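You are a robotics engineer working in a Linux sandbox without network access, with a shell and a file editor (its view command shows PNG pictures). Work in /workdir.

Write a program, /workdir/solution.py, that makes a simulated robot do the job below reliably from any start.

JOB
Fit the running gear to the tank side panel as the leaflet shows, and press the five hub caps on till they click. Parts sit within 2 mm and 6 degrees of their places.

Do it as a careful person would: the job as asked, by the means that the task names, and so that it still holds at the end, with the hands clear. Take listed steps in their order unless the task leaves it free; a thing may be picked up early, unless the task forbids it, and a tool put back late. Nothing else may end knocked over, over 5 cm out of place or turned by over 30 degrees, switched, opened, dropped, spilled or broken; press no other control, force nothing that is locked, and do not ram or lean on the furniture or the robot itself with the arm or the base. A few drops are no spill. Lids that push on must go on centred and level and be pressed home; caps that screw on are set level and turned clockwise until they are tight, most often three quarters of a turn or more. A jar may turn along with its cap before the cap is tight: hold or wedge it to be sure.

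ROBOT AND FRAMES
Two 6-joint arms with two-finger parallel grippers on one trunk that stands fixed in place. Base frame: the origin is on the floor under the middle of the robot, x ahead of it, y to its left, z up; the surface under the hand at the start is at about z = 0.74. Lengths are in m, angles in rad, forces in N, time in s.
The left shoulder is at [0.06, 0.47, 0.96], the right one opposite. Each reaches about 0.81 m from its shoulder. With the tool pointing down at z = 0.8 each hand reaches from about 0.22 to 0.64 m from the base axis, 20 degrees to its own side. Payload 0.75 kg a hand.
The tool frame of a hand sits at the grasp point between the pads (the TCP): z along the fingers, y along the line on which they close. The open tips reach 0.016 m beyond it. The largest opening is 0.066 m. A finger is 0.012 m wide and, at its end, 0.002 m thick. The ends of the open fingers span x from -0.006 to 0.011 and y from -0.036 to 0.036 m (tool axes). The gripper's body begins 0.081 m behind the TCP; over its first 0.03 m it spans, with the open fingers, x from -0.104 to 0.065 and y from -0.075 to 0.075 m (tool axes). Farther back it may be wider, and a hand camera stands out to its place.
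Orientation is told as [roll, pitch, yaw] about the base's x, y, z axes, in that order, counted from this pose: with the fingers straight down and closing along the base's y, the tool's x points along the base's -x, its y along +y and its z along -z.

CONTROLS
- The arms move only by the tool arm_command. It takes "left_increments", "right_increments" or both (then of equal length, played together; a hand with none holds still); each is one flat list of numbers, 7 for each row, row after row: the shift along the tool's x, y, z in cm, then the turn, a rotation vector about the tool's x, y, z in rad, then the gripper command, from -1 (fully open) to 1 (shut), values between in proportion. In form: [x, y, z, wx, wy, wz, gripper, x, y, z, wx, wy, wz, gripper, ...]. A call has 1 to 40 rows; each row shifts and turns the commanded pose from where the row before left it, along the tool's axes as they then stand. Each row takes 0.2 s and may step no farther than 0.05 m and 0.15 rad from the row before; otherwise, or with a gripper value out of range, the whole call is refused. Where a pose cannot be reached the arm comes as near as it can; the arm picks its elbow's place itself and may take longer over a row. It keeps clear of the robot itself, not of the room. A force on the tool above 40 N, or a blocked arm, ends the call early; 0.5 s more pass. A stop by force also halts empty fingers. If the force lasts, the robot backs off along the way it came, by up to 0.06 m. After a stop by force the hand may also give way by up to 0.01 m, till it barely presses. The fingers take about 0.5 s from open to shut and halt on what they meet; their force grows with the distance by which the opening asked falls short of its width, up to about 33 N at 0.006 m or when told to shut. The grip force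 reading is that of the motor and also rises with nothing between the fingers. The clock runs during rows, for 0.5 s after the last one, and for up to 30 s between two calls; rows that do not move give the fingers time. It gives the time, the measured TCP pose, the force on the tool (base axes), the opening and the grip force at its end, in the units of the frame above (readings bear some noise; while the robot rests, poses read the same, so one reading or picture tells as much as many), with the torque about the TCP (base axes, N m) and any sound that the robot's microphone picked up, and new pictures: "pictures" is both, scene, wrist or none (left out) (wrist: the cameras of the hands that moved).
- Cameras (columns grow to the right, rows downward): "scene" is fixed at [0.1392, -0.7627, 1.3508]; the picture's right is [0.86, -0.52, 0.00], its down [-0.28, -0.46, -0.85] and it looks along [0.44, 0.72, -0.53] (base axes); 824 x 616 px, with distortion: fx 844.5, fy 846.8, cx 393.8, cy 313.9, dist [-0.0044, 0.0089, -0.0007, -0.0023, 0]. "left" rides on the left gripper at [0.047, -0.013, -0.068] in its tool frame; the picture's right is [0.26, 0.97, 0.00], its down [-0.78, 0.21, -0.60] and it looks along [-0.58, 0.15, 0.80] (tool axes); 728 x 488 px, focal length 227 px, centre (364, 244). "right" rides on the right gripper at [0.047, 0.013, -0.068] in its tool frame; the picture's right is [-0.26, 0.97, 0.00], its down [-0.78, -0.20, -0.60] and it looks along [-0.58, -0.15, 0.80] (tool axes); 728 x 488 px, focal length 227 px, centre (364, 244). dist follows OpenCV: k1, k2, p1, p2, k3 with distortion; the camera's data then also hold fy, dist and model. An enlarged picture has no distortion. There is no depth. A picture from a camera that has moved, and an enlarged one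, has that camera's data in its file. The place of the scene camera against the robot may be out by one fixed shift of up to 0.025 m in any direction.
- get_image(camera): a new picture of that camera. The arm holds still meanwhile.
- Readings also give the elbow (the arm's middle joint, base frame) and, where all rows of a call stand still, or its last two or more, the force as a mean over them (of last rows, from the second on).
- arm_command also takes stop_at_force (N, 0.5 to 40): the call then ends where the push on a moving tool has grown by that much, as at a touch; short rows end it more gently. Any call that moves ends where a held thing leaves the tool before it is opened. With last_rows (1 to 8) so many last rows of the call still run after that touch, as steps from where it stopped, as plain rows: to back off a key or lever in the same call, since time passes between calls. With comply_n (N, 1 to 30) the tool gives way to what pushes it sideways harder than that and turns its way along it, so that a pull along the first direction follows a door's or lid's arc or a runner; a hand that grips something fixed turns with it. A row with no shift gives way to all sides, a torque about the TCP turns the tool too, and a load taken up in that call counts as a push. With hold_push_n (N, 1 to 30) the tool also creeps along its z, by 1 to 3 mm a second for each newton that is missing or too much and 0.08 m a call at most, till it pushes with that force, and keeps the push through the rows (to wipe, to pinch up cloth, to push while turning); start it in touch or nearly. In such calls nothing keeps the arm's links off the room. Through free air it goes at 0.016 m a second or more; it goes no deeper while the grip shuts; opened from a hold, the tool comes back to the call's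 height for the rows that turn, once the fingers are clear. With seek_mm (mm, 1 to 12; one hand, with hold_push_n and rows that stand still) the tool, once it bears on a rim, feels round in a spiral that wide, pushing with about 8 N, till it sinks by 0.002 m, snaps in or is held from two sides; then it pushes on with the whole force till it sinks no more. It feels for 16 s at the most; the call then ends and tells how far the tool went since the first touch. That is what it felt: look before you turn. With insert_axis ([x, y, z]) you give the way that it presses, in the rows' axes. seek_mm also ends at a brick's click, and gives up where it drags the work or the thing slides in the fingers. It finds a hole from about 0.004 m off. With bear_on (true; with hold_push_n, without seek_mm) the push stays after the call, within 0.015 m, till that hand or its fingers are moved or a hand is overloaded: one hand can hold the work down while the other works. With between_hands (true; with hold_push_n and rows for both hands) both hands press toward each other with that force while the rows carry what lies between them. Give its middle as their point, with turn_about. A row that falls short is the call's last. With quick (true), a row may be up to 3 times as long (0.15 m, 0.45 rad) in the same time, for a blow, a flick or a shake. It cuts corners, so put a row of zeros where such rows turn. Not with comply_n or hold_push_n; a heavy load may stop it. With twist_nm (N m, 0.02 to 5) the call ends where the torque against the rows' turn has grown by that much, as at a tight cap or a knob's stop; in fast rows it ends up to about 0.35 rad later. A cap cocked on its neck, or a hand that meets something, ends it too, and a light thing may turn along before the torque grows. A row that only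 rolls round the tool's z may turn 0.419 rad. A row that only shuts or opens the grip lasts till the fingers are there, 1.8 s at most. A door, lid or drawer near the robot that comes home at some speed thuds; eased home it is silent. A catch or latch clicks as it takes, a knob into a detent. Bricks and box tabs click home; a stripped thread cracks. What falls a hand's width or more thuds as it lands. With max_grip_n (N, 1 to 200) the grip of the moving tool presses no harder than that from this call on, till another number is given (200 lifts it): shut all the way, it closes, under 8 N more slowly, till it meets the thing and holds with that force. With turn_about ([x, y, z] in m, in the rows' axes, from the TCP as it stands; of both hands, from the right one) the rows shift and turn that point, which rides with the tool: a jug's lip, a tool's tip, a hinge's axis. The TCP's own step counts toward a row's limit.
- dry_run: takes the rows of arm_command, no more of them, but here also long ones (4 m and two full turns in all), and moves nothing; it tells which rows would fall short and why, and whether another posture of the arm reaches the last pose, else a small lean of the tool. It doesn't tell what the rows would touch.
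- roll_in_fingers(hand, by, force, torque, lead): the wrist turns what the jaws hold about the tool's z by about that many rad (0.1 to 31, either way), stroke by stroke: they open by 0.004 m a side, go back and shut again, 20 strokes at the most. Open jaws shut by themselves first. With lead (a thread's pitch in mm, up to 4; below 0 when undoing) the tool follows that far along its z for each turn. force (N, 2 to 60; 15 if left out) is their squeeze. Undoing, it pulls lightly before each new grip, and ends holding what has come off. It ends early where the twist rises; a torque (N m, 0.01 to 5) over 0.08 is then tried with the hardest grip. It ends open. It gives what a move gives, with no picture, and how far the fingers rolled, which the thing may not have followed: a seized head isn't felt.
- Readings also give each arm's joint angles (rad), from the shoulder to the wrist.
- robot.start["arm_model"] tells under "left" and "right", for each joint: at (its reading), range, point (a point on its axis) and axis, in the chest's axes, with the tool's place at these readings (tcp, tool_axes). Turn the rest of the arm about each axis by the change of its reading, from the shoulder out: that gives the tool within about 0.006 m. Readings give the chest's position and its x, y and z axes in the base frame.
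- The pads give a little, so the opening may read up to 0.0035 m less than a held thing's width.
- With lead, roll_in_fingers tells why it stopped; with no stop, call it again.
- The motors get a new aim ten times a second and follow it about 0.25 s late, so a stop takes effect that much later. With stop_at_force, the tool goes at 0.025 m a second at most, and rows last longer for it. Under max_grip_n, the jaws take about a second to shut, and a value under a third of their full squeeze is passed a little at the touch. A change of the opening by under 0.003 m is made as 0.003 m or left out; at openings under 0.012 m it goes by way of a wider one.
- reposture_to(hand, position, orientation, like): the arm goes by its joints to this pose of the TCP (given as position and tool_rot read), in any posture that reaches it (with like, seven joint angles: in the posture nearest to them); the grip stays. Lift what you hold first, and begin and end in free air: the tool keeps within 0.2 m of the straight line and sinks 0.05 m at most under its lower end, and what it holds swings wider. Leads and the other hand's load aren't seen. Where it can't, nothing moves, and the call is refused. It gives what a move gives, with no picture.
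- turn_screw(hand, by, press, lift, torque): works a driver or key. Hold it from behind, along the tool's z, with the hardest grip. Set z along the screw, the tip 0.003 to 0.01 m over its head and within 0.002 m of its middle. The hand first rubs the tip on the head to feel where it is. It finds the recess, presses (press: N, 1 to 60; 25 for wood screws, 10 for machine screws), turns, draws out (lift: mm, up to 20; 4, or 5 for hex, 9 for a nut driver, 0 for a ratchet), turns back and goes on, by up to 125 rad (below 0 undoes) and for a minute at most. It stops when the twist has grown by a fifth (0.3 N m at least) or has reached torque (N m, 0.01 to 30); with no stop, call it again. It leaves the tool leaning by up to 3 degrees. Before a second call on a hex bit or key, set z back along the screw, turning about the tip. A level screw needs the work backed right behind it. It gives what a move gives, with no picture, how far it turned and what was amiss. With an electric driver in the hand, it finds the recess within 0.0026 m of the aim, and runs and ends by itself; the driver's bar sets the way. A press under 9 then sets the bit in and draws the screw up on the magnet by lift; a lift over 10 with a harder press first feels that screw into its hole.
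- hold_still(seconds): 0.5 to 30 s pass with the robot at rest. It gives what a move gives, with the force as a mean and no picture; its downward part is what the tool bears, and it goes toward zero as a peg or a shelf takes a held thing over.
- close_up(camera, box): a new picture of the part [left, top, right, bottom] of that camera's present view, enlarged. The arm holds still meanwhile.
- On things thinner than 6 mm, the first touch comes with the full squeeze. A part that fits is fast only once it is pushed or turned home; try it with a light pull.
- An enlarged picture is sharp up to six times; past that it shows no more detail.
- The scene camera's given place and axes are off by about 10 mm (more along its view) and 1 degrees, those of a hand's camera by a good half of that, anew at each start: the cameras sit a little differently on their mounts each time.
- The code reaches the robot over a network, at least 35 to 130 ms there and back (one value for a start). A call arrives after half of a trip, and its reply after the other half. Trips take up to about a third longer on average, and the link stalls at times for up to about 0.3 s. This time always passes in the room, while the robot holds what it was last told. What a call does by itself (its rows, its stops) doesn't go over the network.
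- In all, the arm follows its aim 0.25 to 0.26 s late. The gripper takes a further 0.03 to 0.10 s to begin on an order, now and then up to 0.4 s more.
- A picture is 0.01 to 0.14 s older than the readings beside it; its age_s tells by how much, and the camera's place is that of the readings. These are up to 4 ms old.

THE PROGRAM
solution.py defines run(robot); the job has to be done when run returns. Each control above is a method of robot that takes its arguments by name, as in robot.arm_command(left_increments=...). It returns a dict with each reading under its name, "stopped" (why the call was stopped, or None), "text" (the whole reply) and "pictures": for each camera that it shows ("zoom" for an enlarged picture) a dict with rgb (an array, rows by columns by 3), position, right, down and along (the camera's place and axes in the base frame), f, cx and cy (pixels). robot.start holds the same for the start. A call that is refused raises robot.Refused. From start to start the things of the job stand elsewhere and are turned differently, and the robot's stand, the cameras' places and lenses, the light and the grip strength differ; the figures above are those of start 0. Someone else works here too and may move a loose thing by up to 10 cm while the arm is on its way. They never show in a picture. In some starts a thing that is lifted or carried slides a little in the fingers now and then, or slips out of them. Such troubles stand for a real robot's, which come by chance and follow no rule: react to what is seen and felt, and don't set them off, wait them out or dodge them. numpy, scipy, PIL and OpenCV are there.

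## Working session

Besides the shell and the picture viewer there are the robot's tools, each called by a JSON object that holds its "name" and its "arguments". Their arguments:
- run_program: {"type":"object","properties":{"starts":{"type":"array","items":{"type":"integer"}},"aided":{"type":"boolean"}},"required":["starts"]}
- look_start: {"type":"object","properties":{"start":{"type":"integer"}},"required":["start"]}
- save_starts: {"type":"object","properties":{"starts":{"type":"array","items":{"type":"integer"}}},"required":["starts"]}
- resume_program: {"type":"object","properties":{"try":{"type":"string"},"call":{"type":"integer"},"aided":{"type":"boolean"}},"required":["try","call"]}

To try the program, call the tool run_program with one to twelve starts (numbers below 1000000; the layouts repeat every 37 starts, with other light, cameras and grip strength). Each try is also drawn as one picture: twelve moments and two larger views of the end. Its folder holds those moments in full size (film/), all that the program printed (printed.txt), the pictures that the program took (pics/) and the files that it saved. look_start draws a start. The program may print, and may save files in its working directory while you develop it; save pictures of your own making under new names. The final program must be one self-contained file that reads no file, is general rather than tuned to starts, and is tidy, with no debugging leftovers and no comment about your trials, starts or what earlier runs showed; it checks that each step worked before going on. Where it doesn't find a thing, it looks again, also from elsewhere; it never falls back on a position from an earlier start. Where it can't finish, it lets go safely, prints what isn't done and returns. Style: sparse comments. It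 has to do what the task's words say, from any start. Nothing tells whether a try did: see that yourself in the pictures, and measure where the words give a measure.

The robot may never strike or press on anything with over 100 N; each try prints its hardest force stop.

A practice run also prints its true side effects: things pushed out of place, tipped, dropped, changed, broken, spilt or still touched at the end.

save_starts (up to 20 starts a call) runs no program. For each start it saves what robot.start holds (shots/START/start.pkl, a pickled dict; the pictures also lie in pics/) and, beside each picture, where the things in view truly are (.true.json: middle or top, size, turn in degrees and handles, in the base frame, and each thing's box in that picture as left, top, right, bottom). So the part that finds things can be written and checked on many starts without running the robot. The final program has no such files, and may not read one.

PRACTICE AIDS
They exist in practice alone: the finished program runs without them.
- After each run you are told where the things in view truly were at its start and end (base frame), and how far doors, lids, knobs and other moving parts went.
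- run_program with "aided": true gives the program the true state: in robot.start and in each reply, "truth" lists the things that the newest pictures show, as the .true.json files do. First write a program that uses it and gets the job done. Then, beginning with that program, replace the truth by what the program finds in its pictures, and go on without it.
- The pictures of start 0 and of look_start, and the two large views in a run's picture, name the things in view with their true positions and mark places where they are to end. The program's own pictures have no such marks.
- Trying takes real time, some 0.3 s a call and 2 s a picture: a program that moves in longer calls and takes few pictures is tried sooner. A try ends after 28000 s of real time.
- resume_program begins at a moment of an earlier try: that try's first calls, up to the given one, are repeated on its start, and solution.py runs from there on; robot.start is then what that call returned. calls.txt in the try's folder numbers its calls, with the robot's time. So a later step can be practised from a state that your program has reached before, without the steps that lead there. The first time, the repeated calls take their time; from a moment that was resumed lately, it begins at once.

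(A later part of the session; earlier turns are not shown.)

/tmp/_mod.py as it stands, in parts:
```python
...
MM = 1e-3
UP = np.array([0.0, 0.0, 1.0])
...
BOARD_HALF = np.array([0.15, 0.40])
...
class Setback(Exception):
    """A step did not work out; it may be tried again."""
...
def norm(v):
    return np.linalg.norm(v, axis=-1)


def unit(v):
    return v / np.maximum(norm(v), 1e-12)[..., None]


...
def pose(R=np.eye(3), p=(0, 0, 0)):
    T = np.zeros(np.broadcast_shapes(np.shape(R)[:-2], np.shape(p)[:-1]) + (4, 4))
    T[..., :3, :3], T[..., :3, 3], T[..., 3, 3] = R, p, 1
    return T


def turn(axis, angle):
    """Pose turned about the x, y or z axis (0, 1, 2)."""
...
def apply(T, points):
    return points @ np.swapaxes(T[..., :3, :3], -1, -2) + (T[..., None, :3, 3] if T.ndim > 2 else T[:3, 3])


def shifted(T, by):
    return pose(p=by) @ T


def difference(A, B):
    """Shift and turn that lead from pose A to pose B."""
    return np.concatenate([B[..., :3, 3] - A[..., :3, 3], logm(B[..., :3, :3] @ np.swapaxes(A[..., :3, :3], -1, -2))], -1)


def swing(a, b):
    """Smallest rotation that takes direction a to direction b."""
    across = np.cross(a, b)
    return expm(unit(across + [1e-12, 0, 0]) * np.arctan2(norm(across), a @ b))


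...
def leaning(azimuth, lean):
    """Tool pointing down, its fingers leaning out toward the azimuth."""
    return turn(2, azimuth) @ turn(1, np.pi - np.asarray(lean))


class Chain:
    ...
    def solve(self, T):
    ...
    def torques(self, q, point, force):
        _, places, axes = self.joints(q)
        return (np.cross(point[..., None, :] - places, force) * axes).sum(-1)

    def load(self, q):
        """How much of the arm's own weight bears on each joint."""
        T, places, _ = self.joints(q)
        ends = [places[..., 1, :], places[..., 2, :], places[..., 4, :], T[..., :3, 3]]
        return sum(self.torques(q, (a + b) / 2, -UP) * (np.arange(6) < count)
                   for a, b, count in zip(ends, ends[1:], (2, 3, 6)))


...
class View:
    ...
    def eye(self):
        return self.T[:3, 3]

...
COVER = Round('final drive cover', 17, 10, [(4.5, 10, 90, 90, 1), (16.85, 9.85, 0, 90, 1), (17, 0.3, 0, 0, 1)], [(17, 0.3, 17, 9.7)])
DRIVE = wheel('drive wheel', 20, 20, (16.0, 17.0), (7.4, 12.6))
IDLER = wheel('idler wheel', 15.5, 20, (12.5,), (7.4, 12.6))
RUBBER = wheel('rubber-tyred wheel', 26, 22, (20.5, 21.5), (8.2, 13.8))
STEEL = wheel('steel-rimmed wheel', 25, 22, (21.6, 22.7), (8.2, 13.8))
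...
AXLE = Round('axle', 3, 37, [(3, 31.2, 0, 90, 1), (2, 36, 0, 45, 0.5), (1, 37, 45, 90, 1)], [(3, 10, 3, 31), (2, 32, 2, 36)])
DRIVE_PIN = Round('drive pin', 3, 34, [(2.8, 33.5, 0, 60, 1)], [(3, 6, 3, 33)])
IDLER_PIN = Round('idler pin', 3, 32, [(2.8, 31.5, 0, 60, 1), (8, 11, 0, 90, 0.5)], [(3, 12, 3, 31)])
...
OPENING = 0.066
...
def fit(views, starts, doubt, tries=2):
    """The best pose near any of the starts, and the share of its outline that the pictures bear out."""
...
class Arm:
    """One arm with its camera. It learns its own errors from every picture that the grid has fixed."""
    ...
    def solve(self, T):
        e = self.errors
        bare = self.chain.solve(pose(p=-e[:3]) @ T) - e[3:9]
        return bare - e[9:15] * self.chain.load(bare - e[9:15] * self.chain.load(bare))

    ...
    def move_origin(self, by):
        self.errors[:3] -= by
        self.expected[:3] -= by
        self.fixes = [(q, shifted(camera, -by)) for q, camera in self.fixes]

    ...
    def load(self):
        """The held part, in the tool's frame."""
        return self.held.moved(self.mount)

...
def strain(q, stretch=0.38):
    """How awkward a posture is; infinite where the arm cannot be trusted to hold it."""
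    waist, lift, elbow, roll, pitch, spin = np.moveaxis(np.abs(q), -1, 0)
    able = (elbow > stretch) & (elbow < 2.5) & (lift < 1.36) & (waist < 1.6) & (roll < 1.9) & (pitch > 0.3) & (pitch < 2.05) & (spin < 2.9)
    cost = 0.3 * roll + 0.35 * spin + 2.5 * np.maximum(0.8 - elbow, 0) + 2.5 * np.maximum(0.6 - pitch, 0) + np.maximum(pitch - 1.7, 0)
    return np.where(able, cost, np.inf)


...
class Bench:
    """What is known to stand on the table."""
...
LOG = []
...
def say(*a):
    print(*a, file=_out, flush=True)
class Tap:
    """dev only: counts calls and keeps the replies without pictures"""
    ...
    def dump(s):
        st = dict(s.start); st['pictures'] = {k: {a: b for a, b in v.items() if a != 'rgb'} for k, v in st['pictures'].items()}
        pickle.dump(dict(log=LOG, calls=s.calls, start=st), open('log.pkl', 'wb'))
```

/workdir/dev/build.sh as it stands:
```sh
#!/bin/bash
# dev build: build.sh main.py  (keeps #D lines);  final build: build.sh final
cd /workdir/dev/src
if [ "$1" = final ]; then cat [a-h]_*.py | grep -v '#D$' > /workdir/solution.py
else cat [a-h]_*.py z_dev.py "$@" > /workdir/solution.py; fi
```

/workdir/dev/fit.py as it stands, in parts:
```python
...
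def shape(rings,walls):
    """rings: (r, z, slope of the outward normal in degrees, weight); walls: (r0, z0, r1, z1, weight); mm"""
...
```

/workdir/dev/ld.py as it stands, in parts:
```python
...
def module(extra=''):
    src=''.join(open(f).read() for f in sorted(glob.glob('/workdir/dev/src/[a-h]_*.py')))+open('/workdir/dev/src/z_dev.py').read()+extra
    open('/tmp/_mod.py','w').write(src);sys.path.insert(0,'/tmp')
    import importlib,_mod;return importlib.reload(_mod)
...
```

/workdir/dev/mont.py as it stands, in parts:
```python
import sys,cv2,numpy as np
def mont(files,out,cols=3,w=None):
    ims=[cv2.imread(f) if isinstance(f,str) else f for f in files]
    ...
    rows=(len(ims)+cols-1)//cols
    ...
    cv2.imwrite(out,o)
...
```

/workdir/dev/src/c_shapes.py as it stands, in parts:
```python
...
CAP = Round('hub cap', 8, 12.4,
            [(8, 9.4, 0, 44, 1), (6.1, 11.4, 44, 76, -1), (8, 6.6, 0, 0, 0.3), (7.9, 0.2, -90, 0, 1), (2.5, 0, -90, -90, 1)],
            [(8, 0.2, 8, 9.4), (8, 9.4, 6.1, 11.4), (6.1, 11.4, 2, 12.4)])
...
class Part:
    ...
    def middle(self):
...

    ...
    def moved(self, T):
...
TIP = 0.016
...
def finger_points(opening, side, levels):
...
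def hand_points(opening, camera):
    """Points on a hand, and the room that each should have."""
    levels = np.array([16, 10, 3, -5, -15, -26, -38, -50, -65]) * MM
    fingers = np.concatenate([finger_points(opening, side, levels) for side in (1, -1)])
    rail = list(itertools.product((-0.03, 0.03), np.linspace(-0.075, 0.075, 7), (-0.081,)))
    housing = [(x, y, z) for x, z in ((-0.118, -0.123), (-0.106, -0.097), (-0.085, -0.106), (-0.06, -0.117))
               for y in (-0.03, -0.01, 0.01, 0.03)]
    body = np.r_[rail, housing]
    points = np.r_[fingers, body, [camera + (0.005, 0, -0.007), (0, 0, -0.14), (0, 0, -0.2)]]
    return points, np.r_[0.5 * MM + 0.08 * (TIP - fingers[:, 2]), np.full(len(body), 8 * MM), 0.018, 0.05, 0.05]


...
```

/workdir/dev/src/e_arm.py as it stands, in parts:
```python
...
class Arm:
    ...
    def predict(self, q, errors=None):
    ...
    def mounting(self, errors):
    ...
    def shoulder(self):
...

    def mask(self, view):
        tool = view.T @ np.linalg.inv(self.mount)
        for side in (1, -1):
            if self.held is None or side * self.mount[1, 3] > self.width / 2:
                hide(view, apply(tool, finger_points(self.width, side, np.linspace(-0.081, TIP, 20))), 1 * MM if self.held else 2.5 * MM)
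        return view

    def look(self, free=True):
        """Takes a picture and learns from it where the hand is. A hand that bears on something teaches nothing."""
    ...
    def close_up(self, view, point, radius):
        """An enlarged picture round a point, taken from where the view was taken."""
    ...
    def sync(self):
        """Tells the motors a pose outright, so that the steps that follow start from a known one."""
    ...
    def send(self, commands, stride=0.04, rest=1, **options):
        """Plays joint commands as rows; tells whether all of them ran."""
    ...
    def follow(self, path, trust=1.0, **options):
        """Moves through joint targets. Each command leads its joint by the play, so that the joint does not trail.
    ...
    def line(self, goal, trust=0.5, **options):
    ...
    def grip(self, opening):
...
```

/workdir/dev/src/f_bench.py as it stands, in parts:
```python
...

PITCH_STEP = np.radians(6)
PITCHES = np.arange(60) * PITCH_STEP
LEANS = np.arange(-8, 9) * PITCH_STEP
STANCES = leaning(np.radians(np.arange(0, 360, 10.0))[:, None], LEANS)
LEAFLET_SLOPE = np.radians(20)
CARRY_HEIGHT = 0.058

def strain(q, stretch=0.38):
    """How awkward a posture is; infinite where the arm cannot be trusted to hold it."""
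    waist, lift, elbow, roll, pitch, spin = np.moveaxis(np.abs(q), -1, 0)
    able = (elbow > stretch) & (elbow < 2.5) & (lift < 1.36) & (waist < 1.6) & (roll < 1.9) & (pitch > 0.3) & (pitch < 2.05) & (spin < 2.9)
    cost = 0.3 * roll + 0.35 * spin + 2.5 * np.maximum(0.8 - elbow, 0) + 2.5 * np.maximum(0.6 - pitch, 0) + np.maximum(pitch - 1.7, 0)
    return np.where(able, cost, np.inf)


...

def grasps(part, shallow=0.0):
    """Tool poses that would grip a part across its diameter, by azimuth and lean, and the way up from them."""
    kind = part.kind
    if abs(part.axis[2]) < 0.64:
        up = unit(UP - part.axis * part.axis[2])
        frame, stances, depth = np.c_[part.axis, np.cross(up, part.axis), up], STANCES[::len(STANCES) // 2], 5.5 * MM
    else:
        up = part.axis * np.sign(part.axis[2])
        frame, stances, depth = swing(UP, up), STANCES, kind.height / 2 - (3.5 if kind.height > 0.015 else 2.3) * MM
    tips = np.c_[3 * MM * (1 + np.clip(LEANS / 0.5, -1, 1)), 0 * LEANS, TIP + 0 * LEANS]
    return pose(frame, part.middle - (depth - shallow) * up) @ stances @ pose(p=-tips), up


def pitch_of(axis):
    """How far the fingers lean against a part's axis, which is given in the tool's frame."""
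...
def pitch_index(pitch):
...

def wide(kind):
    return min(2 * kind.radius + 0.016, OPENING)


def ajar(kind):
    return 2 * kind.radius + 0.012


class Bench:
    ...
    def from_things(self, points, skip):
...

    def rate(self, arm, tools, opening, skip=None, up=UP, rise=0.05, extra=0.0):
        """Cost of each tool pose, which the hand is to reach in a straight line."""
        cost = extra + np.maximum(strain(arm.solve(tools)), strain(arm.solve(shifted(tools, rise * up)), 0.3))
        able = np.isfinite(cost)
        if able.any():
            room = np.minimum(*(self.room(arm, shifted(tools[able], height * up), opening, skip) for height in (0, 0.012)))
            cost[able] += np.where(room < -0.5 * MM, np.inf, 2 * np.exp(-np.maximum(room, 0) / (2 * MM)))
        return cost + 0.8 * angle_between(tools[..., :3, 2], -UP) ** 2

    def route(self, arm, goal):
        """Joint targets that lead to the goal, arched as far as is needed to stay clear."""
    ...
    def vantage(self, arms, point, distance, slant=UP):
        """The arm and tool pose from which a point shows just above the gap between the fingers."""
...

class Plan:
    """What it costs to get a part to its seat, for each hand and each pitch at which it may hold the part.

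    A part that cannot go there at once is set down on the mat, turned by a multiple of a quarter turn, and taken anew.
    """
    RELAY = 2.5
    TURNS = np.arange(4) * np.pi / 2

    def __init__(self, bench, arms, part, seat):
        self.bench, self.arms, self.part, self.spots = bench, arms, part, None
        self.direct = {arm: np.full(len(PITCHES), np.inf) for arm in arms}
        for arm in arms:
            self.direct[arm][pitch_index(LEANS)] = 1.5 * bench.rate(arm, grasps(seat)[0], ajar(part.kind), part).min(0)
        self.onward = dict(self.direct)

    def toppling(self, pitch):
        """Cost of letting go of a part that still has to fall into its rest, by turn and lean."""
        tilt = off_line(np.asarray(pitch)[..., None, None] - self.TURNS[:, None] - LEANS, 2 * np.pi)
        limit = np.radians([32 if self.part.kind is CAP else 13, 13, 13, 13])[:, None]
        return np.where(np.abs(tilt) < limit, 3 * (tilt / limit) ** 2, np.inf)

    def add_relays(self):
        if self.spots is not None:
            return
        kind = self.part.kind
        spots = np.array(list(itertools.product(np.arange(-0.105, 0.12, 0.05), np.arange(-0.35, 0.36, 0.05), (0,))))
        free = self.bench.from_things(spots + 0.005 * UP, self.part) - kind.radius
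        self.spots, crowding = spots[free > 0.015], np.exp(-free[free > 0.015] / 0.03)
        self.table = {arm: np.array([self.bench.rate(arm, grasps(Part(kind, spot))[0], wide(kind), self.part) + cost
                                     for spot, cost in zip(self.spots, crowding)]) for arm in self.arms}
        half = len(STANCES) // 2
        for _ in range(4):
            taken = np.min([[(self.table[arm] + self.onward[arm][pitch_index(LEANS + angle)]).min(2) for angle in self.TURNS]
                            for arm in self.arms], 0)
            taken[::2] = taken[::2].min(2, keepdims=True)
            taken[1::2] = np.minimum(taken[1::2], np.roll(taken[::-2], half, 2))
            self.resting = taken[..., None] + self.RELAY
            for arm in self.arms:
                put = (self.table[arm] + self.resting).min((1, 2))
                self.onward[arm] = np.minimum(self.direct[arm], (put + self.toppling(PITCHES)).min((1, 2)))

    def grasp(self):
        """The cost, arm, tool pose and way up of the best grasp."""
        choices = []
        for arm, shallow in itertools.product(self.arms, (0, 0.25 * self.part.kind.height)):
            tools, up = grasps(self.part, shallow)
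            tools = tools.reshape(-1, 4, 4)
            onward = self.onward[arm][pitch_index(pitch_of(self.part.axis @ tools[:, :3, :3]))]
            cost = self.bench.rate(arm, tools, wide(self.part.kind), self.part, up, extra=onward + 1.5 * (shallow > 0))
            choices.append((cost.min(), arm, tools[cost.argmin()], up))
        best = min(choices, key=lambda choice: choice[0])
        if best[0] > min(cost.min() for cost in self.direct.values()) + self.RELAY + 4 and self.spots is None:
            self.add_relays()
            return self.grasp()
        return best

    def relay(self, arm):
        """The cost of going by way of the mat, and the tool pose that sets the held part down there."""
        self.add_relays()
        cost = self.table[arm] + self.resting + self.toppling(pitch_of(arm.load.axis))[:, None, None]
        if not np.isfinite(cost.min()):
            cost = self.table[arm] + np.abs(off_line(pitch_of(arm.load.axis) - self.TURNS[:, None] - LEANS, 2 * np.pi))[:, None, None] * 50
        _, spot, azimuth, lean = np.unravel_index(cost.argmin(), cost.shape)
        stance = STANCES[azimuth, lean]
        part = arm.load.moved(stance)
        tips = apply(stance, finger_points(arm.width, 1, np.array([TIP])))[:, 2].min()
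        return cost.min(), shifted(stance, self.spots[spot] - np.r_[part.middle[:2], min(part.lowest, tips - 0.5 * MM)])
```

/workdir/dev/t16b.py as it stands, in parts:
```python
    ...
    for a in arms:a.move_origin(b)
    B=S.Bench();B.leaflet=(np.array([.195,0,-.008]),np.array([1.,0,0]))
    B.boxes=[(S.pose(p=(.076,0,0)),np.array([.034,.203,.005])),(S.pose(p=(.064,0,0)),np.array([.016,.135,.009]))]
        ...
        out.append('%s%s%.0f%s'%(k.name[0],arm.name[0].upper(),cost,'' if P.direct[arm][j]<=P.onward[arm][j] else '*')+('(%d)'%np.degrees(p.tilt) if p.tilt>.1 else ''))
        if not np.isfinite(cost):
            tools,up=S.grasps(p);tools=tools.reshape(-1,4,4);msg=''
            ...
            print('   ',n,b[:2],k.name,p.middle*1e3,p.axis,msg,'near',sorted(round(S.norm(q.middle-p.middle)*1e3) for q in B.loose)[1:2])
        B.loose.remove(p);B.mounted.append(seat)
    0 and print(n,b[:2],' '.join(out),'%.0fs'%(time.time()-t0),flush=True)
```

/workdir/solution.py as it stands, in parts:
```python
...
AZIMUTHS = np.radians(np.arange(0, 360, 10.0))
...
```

```bash
cd /workdir/dev; python - <<'E'
s=open('src/f_bench.py').read()
s=s.replace("LEANS = np.arange(-8, 9) * PITCH_STEP\nSTANCES = leaning(np.radians(np.arange(0, 360, 10.0))[:, None], LEANS)",
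"LEANS = np.arange(-12, 13) * PITCH_STEP\nAZIMUTHS = np.radians(np.arange(0, 360, 10.0))\nSTANCES = leaning(AZIMUTHS[:, None], LEANS)")
s=s.replace("PITCH_STEP = np.radians(6)\nPITCHES = np.arange(60) * PITCH_STEP","PITCH_STEP = np.radians(4.5)\nPITCHES = np.arange(80) * PITCH_STEP")
s=s.replace("(lift < 1.36)","(lift < 1.4)")
s=s.replace('''    cost = 0.3 * roll + 0.35 * spin + 2.5 * np.maximum(0.8 - elbow, 0) + 2.5 * np.maximum(0.6 - pitch, 0) + np.maximum(pitch - 1.7, 0)
''','''    cost = 0.3 * roll + 0.35 * spin + np.maximum([2.5 * (0.8 - elbow), 2.5 * (0.6 - pitch), pitch - 1.7, 20 * (lift - 1.33)], 0).sum(0)
''')
s=s.replace('''        frame, stances, depth = np.c_[part.axis, np.cross(up, part.axis), up], STANCES[::len(STANCES) // 2], 5.5 * MM''','''        frame, depth = np.c_[part.axis, np.cross(up, part.axis), up], 5.5 * MM''')
s=s.replace('''        frame, stances, depth = swing(UP, up), STANCES, kind''','''        frame, depth = swing(UP, up), kind''')
s=s.replace("@ stances @","@ STANCES @")
s=s.replace("Tool poses that would grip a part across its diameter,","Tool poses that would grip a part,")
a=s.index('class Plan:')
s=s[:a]+'''class Plan:
    """What it costs to get a part to its seat, for each hand and each pitch at which it may hold the part.

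    A part that cannot go there at once is set down on the mat (upright, on its side or upside down) and taken anew.
    """
    RELAY = 2.5

    def __init__(self, bench, arms, part, seat):
        self.bench, self.arms, self.part, self.spots = bench, arms, part, None
        self.direct = {arm: np.full(len(PITCHES), np.inf) for arm in arms}
        for arm in arms:
            self.direct[arm][pitch_index(LEANS)] = 1.5 * bench.rate(arm, grasps(seat)[0], ajar(part.kind), part).min(0)
        self.onward, self.crosswise = dict(self.direct), dict.fromkeys(arms, np.inf)

    def add_relays(self):
        if self.spots is not None:
            return
        kind = self.part.kind
        spots = np.array(list(itertools.product(np.arange(-0.105, 0.12, 0.05), np.arange(-0.33, 0.34, 0.06), (0,))))
        free = self.bench.from_things(spots + 0.005 * UP, self.part) - kind.radius
        self.spots, crowding = spots[free > 0.015], np.exp(-free[free > 0.015] / 0.03)
        self.table = {arm: np.array([self.bench.rate(arm, grasps(Part(kind, spot))[0], wide(kind), self.part) + cost
                                     for spot, cost in zip(self.spots, crowding)]) for arm in self.arms}
        axes = np.c_[-np.sin(PITCHES), 0 * PITCHES, -np.cos(PITCHES)]
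        for _ in range(4):
            upright, ahead, inverted, behind = np.min([[(self.table[arm] + self.onward[arm][pitch_index(LEANS + k * np.pi / 2)]).min(2).T
                                                        for k in range(4)] for arm in self.arms], 0)
            lying = np.minimum(ahead, np.roll(behind, len(AZIMUTHS) // 2, 0))
            self.resting = self.RELAY + np.array(np.broadcast_arrays(upright.min(0), lying, inverted.min(0)))
            for arm in self.arms:
                self.onward[arm] = np.minimum(self.direct[arm], [self.setting_down(arm, axis).min() for axis in axes])
                self.crosswise[arm] = self.setting_down(arm, np.array([0, 1.0, 0])).min()

    def setting_down(self, arm, axis, resting=None):
        """Cost by spot and stance for a part held with this axis, which may still have to fall into its rest."""
        x, y, z = np.moveaxis(STANCES[..., :3, :3] @ axis, -1, 0)
        tilt = np.arccos(np.clip(z, -1, 1))
        rest, heading = np.rint(tilt / (np.pi / 2)).astype(int), np.rint(np.arctan2(y, x) / AZIMUTHS[1]).astype(int)
        fall = (tilt - rest * np.pi / 2) / np.radians(np.where((rest == 0) & (self.part.kind is CAP), 32, 13))
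        later = np.moveaxis(self.resting[rest, heading], -1, 0)
        return self.table[arm] + np.minimum(later, 100) + 3 * fall ** 2 + 100 * (np.abs(fall) > 1)

    def grasp(self):
        """The cost, arm, tool pose and way up of the best grasp."""
        choices = []
        for arm, shallow in itertools.product(self.arms, (0, 0.2 * self.part.kind.height)):
            tools, up = grasps(self.part, shallow)
            tools = tools.reshape(-1, 4, 4)
            axis = self.part.axis @ tools[:, :3, :3]
            skew = np.abs(axis[:, 1])
            onward = np.where(skew < 0.2, self.onward[arm][pitch_index(pitch_of(axis))], self.crosswise[arm] + 2)
            onward += 8 * skew * np.sqrt(np.maximum(1 - skew ** 2, 0)) + 1.5 * (shallow > 0)
            cost = self.bench.rate(arm, tools, wide(self.part.kind), self.part, up, extra=onward)
            choices.append((cost.min(), arm, tools[cost.argmin()], up))
        best = min(choices, key=lambda choice: choice[0])
        if self.spots is None and not best[0] < min(cost.min() for cost in self.direct.values()) + self.RELAY + 4:
            self.add_relays()
            return self.grasp()
        return best

    def relay(self, arm):
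        """The cost of going by way of the mat, and the tool pose that sets the held part down there."""
        self.add_relays()
        cost = self.setting_down(arm, arm.load.axis)
        spot, azimuth, lean = np.unravel_index(cost.argmin(), cost.shape)
        stance = STANCES[azimuth, lean]
        part = arm.load.moved(stance)
        tips = apply(stance, finger_points(arm.width, 1, np.array([TIP])))[:, 2].min()
        return cost.min(), shifted(stance, self.spots[spot] - np.r_[part.middle[:2], min(part.lowest, tips - 0.5 * MM)])
'''
s=s.replace("def setting_down(self, arm, axis, resting=None)","def setting_down(self, arm, axis)")
open('src/f_bench.py','w').write(s)
s=open('src/c_shapes.py').read()
s=s.replace("[camera + (0.005, 0, -0.007),","[camera + (0.009, 0, -0.013),").replace("0.018, 0.05, 0.05]","0.016, 0.05, 0.05]")
open('src/c_shapes.py','w').write(s)
E
sed -i 's/np.array(\[.195,0,-.008\])/np.array([.205,0,-.008])/; s/if not np.isfinite(cost):/if not cost<50:/' t16b.py t16.py
(python t16b.py 0 8 10 14 24 34 > /tmp/a.txt 2>&1 &  python t16b.py 5 11 15 19 23 25 > /tmp/b.txt 2>&1; wait); cat /tmp/a.txt /tmp/b.txt; echo bare;  sed 's/;B.mounted.append(seat)//' t16b.py > t16c.py; (python t16c.py 0 8 10 14 24 34 > /tmp/a.txt 2>&1 &  python t16c.py 5 11 15 19 23 25 > /tmp/b.txt 2>&1; wait); cat /tmp/a.txt /tmp/b.txt
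```

```text
    0 [0.48 0.  ] hub cap [165. -76.   0.] [1. 0. 0.]  left able 0 room 0.0 right able 30 room -3.6 near [334]
    24 [ 0.54 -0.05] hub cap [141. -39.   6.] [0. 0. 1.]  left able 0 room 0.0 right able 14 room -4.8 near [304]
    34 [ 0.43 -0.05] hub cap [160.  12.  -2.] [0. 0. 1.]  left able 0 room 0.0 right able 64 room -0.9 near [151]
    11 [0.54 0.05] steel-rimmed wheel [ -41. -302.   11.] [0. 0. 1.]  left able 0 room 0.0 right able 675 room 3.0 near [204]
    19 [0.54 0.05] steel-rimmed wheel [   8. -403.   10.] [ 0.   -0.33  0.95]  left able 0 room 0.0 right able 656 room 6.1 near [195]
    19 [0.54 0.05] hub cap [ 131. -125.    6.] [0. 0. 1.]  left able 0 room 0.0 right able 15 room -6.3 near [161]
    25 [0.43 0.05] hub cap [159. -51.  -2.] [0. 0. 1.]  left able 24 room -7.9 right able 26 room -7.3 near [167]
bare
    34 [ 0.43 -0.05] hub cap [160.  12.  -2.] [0. 0. 1.]  left able 0 room 0.0 right able 64 room -0.9 near [151]
    25 [0.43 0.05] hub cap [159. -51.  -2.] [0. 0. 1.]  left able 24 room -4.7 right able 26 room -4.7 near [167]
```

```bash
cd /workdir/dev; cat > t17.py <<'E'
from ld import *
import itertools
S=module()
class R: pass
PINS=[(S.DRIVE_PIN,80.6,168.7)]+[(S.AXLE,56.4,y) for y in(116.3,62.3,8,-56.2,-112.2)]+[(S.IDLER_PIN,80.8,-168.7)]
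r=R();r.start=pickle.load(open('/workdir/shots/0/start.pkl','rb'))
AZ=np.radians(np.arange(0,360,5.));S.STANCES=S.leaning(AZ[:,None],S.LEANS)
for b,m,ax in (((.435,-.05),(160,12,-1.8),(0,0,1)),((.435,.05),(159,-51,-1.8),(0,0,1)),((.485,-.05),(160,-46,-1.8),(0,0,1)),((.435,-.05),(158,-50,1),(.6,0,.8))):
    arms=[S.Arm(r,k) for k in('left','right')]
    for a in arms:a.move_origin(np.r_[b,0])
    B=S.Bench();B.leaflet=(np.array([.205,0,-.008]),np.array([1.,0,0]))
    B.boxes=[(S.pose(p=(.076,0,0)),np.array([.034,.203,.005])),(S.pose(p=(.064,0,0)),np.array([.016,.135,.009]))]
    B.pins=[S.Part(k,(x/1e3,y/1e3,0)) for k,x,y in PINS]
    ax=np.array(ax,float);p=S.Part(S.CAP,np.array(m)/1e3-ax*.0062,ax)
    print(b,m)
    for sh,ah,op in itertools.product((0,2.5),(0,4),(32,24)):
        tools,up=S.grasps(p,sh/1e3)
        z=tools[...,:3,2];h=z-(z@up)[...,None]*up;tools=S.shifted(tools,ah/1e3*h/.7).reshape(-1,4,4)
        out=[]
        for a in arms:
            st=np.maximum(S.strain(a.solve(tools)),S.strain(a.solve(S.shifted(tools,.05*up)),.3));ok=np.isfinite(st)
            if not ok.any():continue
            room=B.room(a,tools[ok],op/1e3,p);i=room.argmax();j=np.nonzero(ok)[0][i]
            out.append('%s room %.1f az %d lean %d strain %.1f'%(a.name,room[i]*1e3,np.degrees(AZ[j//len(S.LEANS)]),np.degrees(S.LEANS[j%len(S.LEANS)]),st[j]))
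        print('  ',sh,ah,op,out)
E
python t17.py
```

```text
(0.435, -0.05) (160, 12, -1.8)
   0 0 32 ['right room -0.9 az 190 lean -36 strain 2.2']
   0 0 24 ['right room -0.3 az 190 lean -36 strain 2.2']
   0 4 32 ['right room -0.3 az 190 lean -36 strain 2.6']
   0 4 24 ['right room 0.3 az 200 lean -31 strain 2.6']
   2.5 0 32 ['right room 0.8 az 185 lean -36 strain 3.1']
   2.5 0 24 ['right room 1.1 az 185 lean -36 strain 3.1']
   2.5 4 32 ['right room 2.2 az 190 lean -36 strain 2.5']
   2.5 4 24 ['right room 2.2 az 190 lean -36 strain 2.5']
(0.435, 0.05) (159, -51, -1.8)
   0 0 32 ['left room -4.5 az 150 lean -40 strain 2.4', 'right room -4.5 az 205 lean -40 strain 2.5']
   0 0 24 ['left room -4.2 az 340 lean 45 strain 2.3', 'right room -3.9 az 230 lean -36 strain 3.2']
   0 4 32 ['left room -3.4 az 335 lean 45 strain 2.2', 'right room -2.7 az 20 lean 45 strain 2.6']
   0 4 24 ['left room -1.8 az 335 lean 45 strain 2.2', 'right room -1.7 az 205 lean -40 strain 3.0']
   2.5 0 32 ['left room -2.0 az 150 lean -40 strain 2.2', 'right room -2.0 az 200 lean -40 strain 3.0']
   2.5 0 24 ['left room -2.0 az 150 lean -40 strain 2.2', 'right room -2.0 az 200 lean -40 strain 3.0']
   2.5 4 32 ['left room -1.8 az 340 lean 45 strain 2.6', 'right room -2.0 az 205 lean -40 strain 2.9']
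   2.5 4 24 ['left room -0.4 az 340 lean 45 strain 2.6', 'right room -1.7 az 25 lean 45 strain 1.9']
(0.485, -0.05) (160, -46, -1.8)
   0 0 32 ['right room -0.3 az 185 lean -36 strain 2.9']
   0 0 24 ['right room -0.3 az 185 lean -36 strain 2.9']
   0 4 32 ['right room -0.3 az 190 lean -36 strain 2.6']
   0 4 24 ['right room 0.3 az 200 lean -31 strain 3.1']
   2.5 0 32 ['right room 1.2 az 180 lean -40 strain 2.7']
   2.5 0 24 ['right room 1.2 az 180 lean -40 strain 2.7']
   2.5 4 32 ['right room 2.2 az 190 lean -36 strain 2.4']
   2.5 4 24 ['right room 2.2 az 190 lean -36 strain 2.4']
(0.435, -0.05) (158, -50, 1)
   0 0 32 ['right room 0.2 az 200 lean -54 strain 2.0']
   0 0 24 ['right room 0.9 az 195 lean -54 strain 3.0']
   0 4 32 ['right room -1.4 az 200 lean -54 strain 2.9']
   0 4 24 ['right room -0.6 az 200 lean -54 strain 2.9']
   2.5 0 32 ['right room 2.5 az 200 lean -54 strain 2.2']
   2.5 0 24 ['right room 2.5 az 200 lean -54 strain 2.2']
   2.5 4 32 ['right room 0.6 az 200 lean -54 strain 3.2']
   2.5 4 24 ['right room 1.4 az 200 lean -54 strain 3.2']
```

```bash
cd /workdir/dev; python - <<'E'
s=open('src/f_bench.py').read()
s=s.replace('''def grasps(part, shallow=0.0):
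    """Tool poses that would grip a part, by azimuth and lean, and the way up from them."""''','''def grasps(part, shallow=0.0, ahead=0.0):
    """Tool poses that would grip a part, by azimuth and lean, and the way up from them."""''')
s=s.replace('''    tips = np.c_[3 * MM * (1 + np.clip(LEANS / 0.5, -1, 1)), 0 * LEANS, TIP + 0 * LEANS]
''','''    tips = np.c_[3 * MM * (1 + np.clip(LEANS / 0.5, -1, 1)), 0 * LEANS, TIP + 0 * LEANS]
    tips += ahead * np.sin(LEANS)[:, None] * np.c_[np.cos(LEANS), 0 * LEANS, -np.sin(LEANS)]
''')
s=s.replace('''def wide(kind):
    return min(2 * kind.radius + 0.016, OPENING)


def ajar(kind):
    return 2 * kind.radius + 0.012
''','''def opening_for(kind, slack=0.013):
    return min(2 * kind.radius + slack, OPENING)
''')
s=s.replace("np.where(room < -0.5 * MM, np.inf, 2 * np.exp(-np.maximum(room, 0) / (2 * MM)))","np.where(room < -3 * MM, np.inf, 2.5 * np.exp(-np.maximum(room, -3 * MM) / (1.5 * MM)))")
s=s.replace('''            self.direct[arm][pitch_index(LEANS)] = 1.5 * bench.rate(arm, grasps(seat)[0], ajar(part.kind), part).min(0)
''','''            self.direct[arm][pitch_index(LEANS)] = self.mounting(arm, grasps(seat)[0]).min((0, 1))
''')
s=s.replace('''    def add_relays(self):''','''    def mounting(self, arm, tools):
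        """Cost of bringing the part home in these tool poses, by how far it is left to slide down its pin."""
        return np.array([1.5 * self.bench.rate(arm, shifted(tools, slide * UP), opening_for(self.part.kind), self.part) + 200 * slide
                         for slide in self.slides])

    def add_relays(self):''')
s=s.replace('''        self.bench, self.arms, self.part, self.spots = bench, arms, part, None
''','''        self.bench, self.arms, self.part, self.seat, self.spots = bench, arms, part, seat, None
        self.slides = (0,) if part.kind is CAP else (0, 0.005, 0.01)
''')
s=s.replace("wide(kind), self.part) + cost","opening_for(kind), self.part) + cost")
a=s.index('    def grasp(self):');b=s.index('    def relay(self, arm):')
s=s[:a]+'''    def grasp(self):
        """The cost, arm, tool pose, way up and opening of the best grasp."""
        kind, best = self.part.kind, (np.inf, None, None, None, None)
        for penalty, shallow, ahead, slack in self.VARIANTS:
            tools, up = grasps(self.part, shallow * kind.height, ahead)
            tools = tools.reshape(-1, 4, 4)
            axis = self.part.axis @ tools[:, :3, :3]
            skew = np.abs(axis[:, 1])
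            for arm in self.arms:
                onward = np.where(skew < 0.2, self.onward[arm][pitch_index(pitch_of(axis))], self.crosswise[arm] + 2)
                onward += 8 * skew * np.sqrt(np.maximum(1 - skew ** 2, 0)) + penalty
                opening = opening_for(kind, slack + (3 * MM if abs(self.part.axis[2]) < 0.64 and slack < 0.01 else 0))
                cost = self.bench.rate(arm, tools, opening, self.part, up, np.where(onward < best[0] - 1, onward, np.inf))
                if cost.min() < best[0]:
                    best = cost.min(), arm, tools[cost.argmin()], up, opening
        if self.spots is None and not best[0] < min(cost.min() for cost in self.direct.values()) + self.RELAY + 4:
            self.add_relays()
            return self.grasp()
        return best

    def mount(self, arm):
        """The cost of mounting the held part at once, the tool pose that seats it, and how far it is left to slide."""
        load = arm.load
        tools = pose(p=self.seat.foot) @ turn(2, np.radians(np.arange(0, 360, 5.0))) @ pose(swing(load.axis, UP)) @ pose(p=-load.foot)
        cost = self.mounting(arm, tools)
        slide, azimuth = np.unravel_index(cost.argmin(), cost.shape)
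        return cost.min() if abs(load.axis[1]) < 0.2 else np.inf, tools[azimuth], self.slides[slide]

'''+s[b:]
s=s.replace('''    RELAY = 2.5
''','''    RELAY = 2.5
    # penalty, share of the part's height by which the grip is shallower, reach beyond its middle, slack in the opening
    VARIANTS = (0, 0, 0, 0.016), (1.5, 0, 0.005, 0.009), (1.5, 0.2, 0, 0.016), (3, 0.2, 0.005, 0.009)
''')
s=s.replace("up=UP, rise=0.05, extra=0.0):","up=UP, extra=0.0):").replace('''        cost = extra + np.maximum(strain(arm.solve(tools)), strain(arm.solve(shifted(tools, rise * up)), 0.3))
        able = np.isfinite(cost)
''','''        cost = extra + np.zeros(tools.shape[:-2])
        able = np.isfinite(cost)
        cost[able] += np.maximum(strain(arm.solve(tools[able])), strain(arm.solve(shifted(tools[able], HOVER * up)), 0.3))
        able = np.isfinite(cost)
''').replace("CARRY_HEIGHT = 0.058","HOVER = 0.05\nCARRY_HEIGHT = 0.058")
open('src/f_bench.py','w').write(s)
E
cat > src/g_hands.py <<'E'


# ---------------------------------------------------------------- handling parts

class Hands:
    """Both arms; one works while the other waits aside."""
    # joint stiffness, N m per rad
    STIFFNESS = np.array([43.0, 265, 227, 10, 37, 10])

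    def __init__(self, robot):
        self.bench = Bench()
        self.arms = [Arm(robot, name) for name in ('left', 'right')]
        self.parked = set()

    def park(self, arm):
        if arm not in self.parked:
            self.travel(arm, arm.outward((0.26, 0.4, 1.02)), alone=False)
            self.parked.add(arm)

    def travel(self, arm, tool, alone=True):
        for other in self.arms:
            if alone and other is not arm:
                self.park(other)
        self.parked.discard(arm)
        for _ in range(3):
            if not arm.synced:
                arm.sync()
            if arm.follow(self.bench.route(arm, arm.solve(tool)), trust=0.3) or arm.held:
                return

    def rise(self, arm, up=UP):
        """Draws the hand straight back till it and its load are above all that is on the bench."""
        tool = arm.predict(arm.goal)
        lowest = min(arm.load.moved(tool).lowest if arm.held else 1, apply(tool, TIP * UP)[2])
        if up[2] < 0.99:
            tool, lowest = shifted(tool, 0.015 * up), lowest + 0.015 * up[2]
            arm.line(tool)
        if lowest < CARRY_HEIGHT - 5 * MM:
            arm.line(shifted(tool, (CARRY_HEIGHT - lowest) * UP), trust=0.3)

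    def measure(self, arm, view, part, doubt):
        zoom = arm.close_up(view, part.middle, part.kind.radius + 0.012)
        return fit([zoom], [part], np.repeat(doubt, (3, 2)))

    def check_load(self, arm, free=True):
        """Looks where the held part is now, in the hand and over the bench."""
        if arm.width < 1.2 * arm.held.kind.radius:
            arm.held = None
            raise Setback('the part has left the fingers')
        view = arm.look(free)
        expected = arm.held.moved(view.T)
        zoom = arm.close_up(view, expected.middle, expected.kind.radius + 0.012)
        part, share = fit([zoom], [expected], np.repeat((1.5 * MM, 0.04), (3, 2)), 1)
        if share < 0.6:
            part, share = fit([zoom], [expected], np.repeat((4 * MM, 0.25), (3, 2)), 6)
        arm.held = part.moved(np.linalg.inv(view.T))
        say('  load', arm.load.middle * 1e3, np.degrees([pitch_of(arm.load.axis), arm.load.axis[1]]), 'share %.2f' % share, view.fixed, 'w %.1f' % (arm.width * 1e3), 'at', part.foot * 1e3, 'tilt %.1f' % np.degrees(part.tilt), '#', arm.robot.count)  #D
        LOG.append(('load', arm.name, part.kind.name, part.foot, part.axis, share, arm.robot.count))  #D
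        return part

    def pick(self, plan):
        part = plan.part
        cost, arm, tool, up, opening = plan.grasp()
        if arm is None:
            raise Setback('no grasp can be reached')
        say('pick', part.kind.name, part.middle * 1e3, part.axis, arm.name, 'cost %.1f' % cost, 'pitch', np.degrees(pitch_of(part.axis @ tool[:3, :3])), arm.solve(tool), '#', arm.robot.count)  #D
        arm.opening = opening
        planned = part.middle
        self.travel(arm, shifted(tool, 0.02 * up + 0.035 * UP))
        for height in (0.02, 0.008, 0):
            view = arm.look()
            seen, share = self.measure(arm, view, part, (2 * MM, 0.02))
            say('  seen', (seen.middle - part.middle) * 1e3, 'share %.2f' % share, view.fixed, 'tool off', difference(shifted(tool, part.middle - planned), arm.tool)[:3] * 1e3)  #D
            if share < 0.45:
                self.rise(arm)
                raise Setback('the part is no longer there')
            part.foot = part.foot + (seen.middle - part.middle) * (1, 1, 0)
            arm.line(shifted(tool, part.middle - planned + height * up))
        view = arm.look()
        say('  grip', difference(shifted(tool, part.middle - planned), arm.tool) * 1e3)  #D
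        arm.trust = 0.0
        held = part.moved(np.linalg.inv(arm.tool))
        arm.grip(0)
        axis = held.axis if abs(held.axis[1]) > 0.5 else unit(held.axis * (1, 0, 1))
        arm.held = Part(part.kind, held.middle * (1, 0, 1) - axis * part.kind.height / 2, axis).moved(np.linalg.inv(arm.mount))
        self.bench.loose.remove(part)
        self.rise(arm, up)
        self.check_load(arm)
        return arm

    def release(self, arm):
        part = arm.held.moved(arm.tool @ arm.mount)
        arm.held = None
        arm.grip(opening_for(part.kind))
        self.rise(arm)
        return part

    def set_down(self, arm, tool):
        say('set down', arm.name, arm.load.moved(tool).middle * 1e3, arm.load.moved(tool).axis, arm.solve(tool), '#', arm.robot.count)  #D
        self.travel(arm, shifted(tool, CARRY_HEIGHT * UP))
        for height in (0.012, 0):
            self.check_load(arm)
            tips = apply(tool, finger_points(arm.width, 1, np.array([TIP])))[:, 2].min()
            arm.line(shifted(tool, (height - min(arm.load.moved(tool).lowest, tips)) * UP), trust=0.5 * (height > 0))
        return self.release(arm)

    def aim(self, arm, tool, foot):
        """The tool pose, near the given one, that holds the load upright with its foot at a point."""
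        R = swing(tool[:3, :3] @ arm.load.axis, UP) @ tool[:3, :3]
        return pose(R, foot - R @ arm.load.foot)

    def line_up(self, arm, tool, pin):
        """Brings the held part down step by step till it hangs just over the pin."""
        top = pin.foot + pin.kind.height * UP
        self.travel(arm, self.aim(arm, tool, top + 0.022 * UP))
        for height in (10, 5, 2.5, 1.5, 9, 5, 2.5, 1.5, 9, 5, 2.5, 1.5):
            part = self.check_load(arm)
            off = part.foot - top
            say('  over', off * 1e3)  #D
            if off[2] < 6 * MM and norm(off[:2]) < 0.8 * MM and part.tilt < 0.025:
                return
            arm.line(self.aim(arm, tool, top + height * MM * UP))

    def push(self, arm, force):
        """Lets the motors press down through the held part."""
        point = arm.load.moved(arm.chain.tool(arm.reading)).foot
        return arm.chain.torques(arm.reading, point, -force * UP) / self.STIFFNESS
E
python - <<'E'
s=open('/workdir/dev/src/e_arm.py').read()
s=s.replace('''    def mask(self, view):''','''    def outward(self, place, lean=0.0, azimuth=0.0):
        """A tool pose that faces away from the shoulder. The place is in the robot's frame, as for the left arm."""
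        place = np.multiply(place, (1, self.side, 1))
        x, y, _ = place - self.chain.shoulder
        return shifted(leaning(np.arctan2(y, x) + azimuth * self.side, lean), place + self.errors[:3])

    def mask(self, view):''')
open('/workdir/dev/src/e_arm.py','w').write(s)
E
cat > src/x_test3.py <<'E'
def run(robot):
    robot=Tap(robot)
    try: go(robot)
    finally: robot.dump()
K={'final':COVER,'drive':DRIVE,'small':IDLER,'rubber-tyred':RUBBER,'steel-rimmed':STEEL,'hub':CAP}
PINS=[(DRIVE_PIN,80.6,168.7)]+[(AXLE,56.4,y) for y in(116.3,62.3,8,-56.2,-112.2)]+[(IDLER_PIN,80.8,-168.7)]
def go(robot):
    H=Hands(robot);B=H.bench;arms=H.arms
    T0=robot.start['truth']
    b=np.array([t for t in T0 if 'board' in t['name']][0]['centre'])*[1,1,0]
    LOG.append(('truth',T0,b))
    for a in arms: a.move_origin(b)
    for a in arms:
        for p,lean,da in (((.38,.28,.96),0,0),((.42,.36,.94),-.1,.45),((.36,.14,.95),.1,-.3)):
            H.travel(a,a.outward(p,lean,da));v=a.look()
        for p in ((-.1,.3),(.1,.3),(.1,.1),(-.1,.1)):
            o,T=B.vantage([a],np.r_[p,0]*[1,a.side,1],.2)
            if o: H.travel(a,T);a.look()
    B.leaflet=(np.array([.19,0,-.008]),np.array([1.,0,0]))
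    B.boxes=[(pose(p=(.076,0,0)),np.array([.034,.203,.005])),(pose(p=(.064,0,0)),np.array([.016,.135,.009]))]
    B.pins=[Part(k,(x/1e3,y/1e3,0)) for k,x,y in PINS]
    for t in T0:
        k=K.get(t['name'].split()[0])
        if not k: continue
        p=np.array(t['centre'])-b-[0,0,.748];tl=np.radians(t['tilt'])
        e=np.abs(p[:2])-BOARD_HALF;i=e.argmax();o=np.eye(3)[i]*np.sign(p[i])
        ax=UP*np.cos(tl)+o*np.sin(tl)
        B.loose.append(Part(k,p-ax*k.height/2,ax))
    steps=[(COVER,0,4),(DRIVE,0,14),(IDLER,6,11),(RUBBER,1,9),(RUBBER,5,9),(STEEL,2,9),(STEEL,3,9),(STEEL,4,9)]+[(CAP,i,31) for i in range(1,6)]
    for k,i,z in steps:
        pin=B.pins[i];seat=Part(k,pin.foot+[0,0,z/1e3])
        p=min([p for p in B.loose if p.kind is k],key=lambda p:norm(p.foot-seat.foot))
        try:
          for n in range(3):
            plan=Plan(B,arms,p,seat);arm=H.pick(plan)
            cost,tool,slide=plan.mount(arm)
            if cost>plan.onward[arm][pitch_index(pitch_of(arm.load.axis))]+3:
                p=H.set_down(arm,plan.relay(arm)[1]);p=Part(k,p.middle*[1,1,0]);B.loose.append(p);continue
            say('mount',k.name,i,'cost %.1f'%cost,slide,arm.solve(tool))
            H.line_up(arm,tool,pin)
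            arm.line(H.aim(arm,tool,seat.foot+slide*UP),trust=0)
            q=H.check_load(arm,False);say('  down',(q.foot-seat.foot)*1e3,arm.reply[arm.name+'_contact_force'],[l for l in arm.heard.split('\n') if 'sound' in l or 'click' in l])
            if k is CAP:
                c0=arm.command.copy()
                for F in (5,10,15,20,25,30):
                    ok=arm.send([c0+H.push(arm,F)],rest=2);r=arm.reply;rd=arm.reading
                    LOG.append(('press',arm.name,F,arm.command.copy(),rd.copy(),r[arm.name+'_contact_force'],r[arm.name+'_wrist_torque']))
                    extra={a:b for a,b in r.items() if not a.startswith(('left','right','chest','text','pictures','truth','time'))}
                    q=H.check_load(arm,False);say('  press',F,(q.foot-seat.foot)*1e3,r[arm.name+'_contact_force'],extra)
                    if not ok: break
                if ok: arm.send([c0])
            H.release(arm);B.mounted.append(seat)
            v=arm.look();q,sh=H.measure(arm,v,seat,(2*MM,.05));say('  SEATED',(q.foot-seat.foot)*1e3,'tilt %.1f'%np.degrees(q.tilt),'%.2f'%sh)
            break
        except Setback as e: say('SETBACK',e)
    for a in arms: H.park(a)
E
./build.sh x_test3.py; (python t16.py 2 6 11; ) 2>&1 | tail -3
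```

```text
    P=S.Plan(B,arms,p,seat);cost,arm,tool,up=P.grasp()
                            ^^^^^^^^^^^^^^^^
ValueError: too many values to unpack (expected 4)
```

{"name": "run_program", "arguments": {"starts": [13], "aided": true}}

```text
start 13: the program ran to its end; ended at 504 s after 602 calls; force stops 0; side effects: gear cap on the floor; picture: runs/013_start13/film.png
truly, at the start (base frame, m): rubber-tyred road wheel middle [0.561, -0.263, 0.759], turned -41.0 degrees; steel-rimmed road wheel middle [0.577, 0.271, 0.759], turned -113.0 degrees; steel-rimmed road wheel middle [0.452, -0.201, 0.759], turned -136.0 degrees; steel-rimmed road wheel middle [0.368, 0.272, 0.759], turned 95.0 degrees; rubber-tyred road wheel middle [0.412, 0.44, 0.759], turned 84.0 degrees; final drive cover middle [0.477, 0.319, 0.753], turned -91.0 degrees; drive wheel middle [0.425, 0.133, 0.758], turned 51.0 degrees; small idler wheel middle [0.453, -0.388, 0.75], turned -161.0 degrees; hub cap middle [0.298, -0.047, 0.754], turned -73.0 degrees; hub cap middle [0.384, 0.367, 0.754], turned -3.0 degrees; hub cap middle [0.319, 0.118, 0.754], turned -70.0 degrees; hub cap middle [0.342, -0.249, 0.754], turned 73.0 degrees; hub cap middle [0.457, 0.056, 0.754], turned -173.0 degrees; wheels project board middle [0.435, 0.05, 0.746], turned -90.0 degrees; tank side panel middle [0.507, 0.05, 0.766], turned -90.0 degrees
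truly, at the end (base frame, m): rubber-tyred road wheel middle [0.491, -0.062, 0.768], turned 7.0 degrees; steel-rimmed road wheel middle [0.491, 0.112, 0.768], turned -168.0 degrees; steel-rimmed road wheel middle [0.491, -0.006, 0.768], turned -140.0 degrees; steel-rimmed road wheel middle [0.491, 0.058, 0.768], turned 72.0 degrees; rubber-tyred road wheel middle [0.491, 0.166, 0.768], turned 6.0 degrees; drive wheel middle [0.515, 0.218, 0.772], turned 65.0 degrees; small idler wheel middle [0.516, -0.118, 0.769], turned -135.0 degrees; hub cap middle [0.491, -0.006, 0.786], turned -63.0 degrees; hub cap middle [0.384, 0.367, 0.754], turned -3.0 degrees; hub cap middle [0.491, 0.058, 0.786], turned -62.0 degrees; hub cap middle [0.491, 0.112, 0.786], turned 151.0 degrees; duster middle [0.531, -0.612, 0.756], its own corners [[0.473, -0.676, 0.741], [0.433, -0.604, 0.743], [0.618, -0.593, 0.741], [0.597, -0.681, 0.741]], 27% lying open
```

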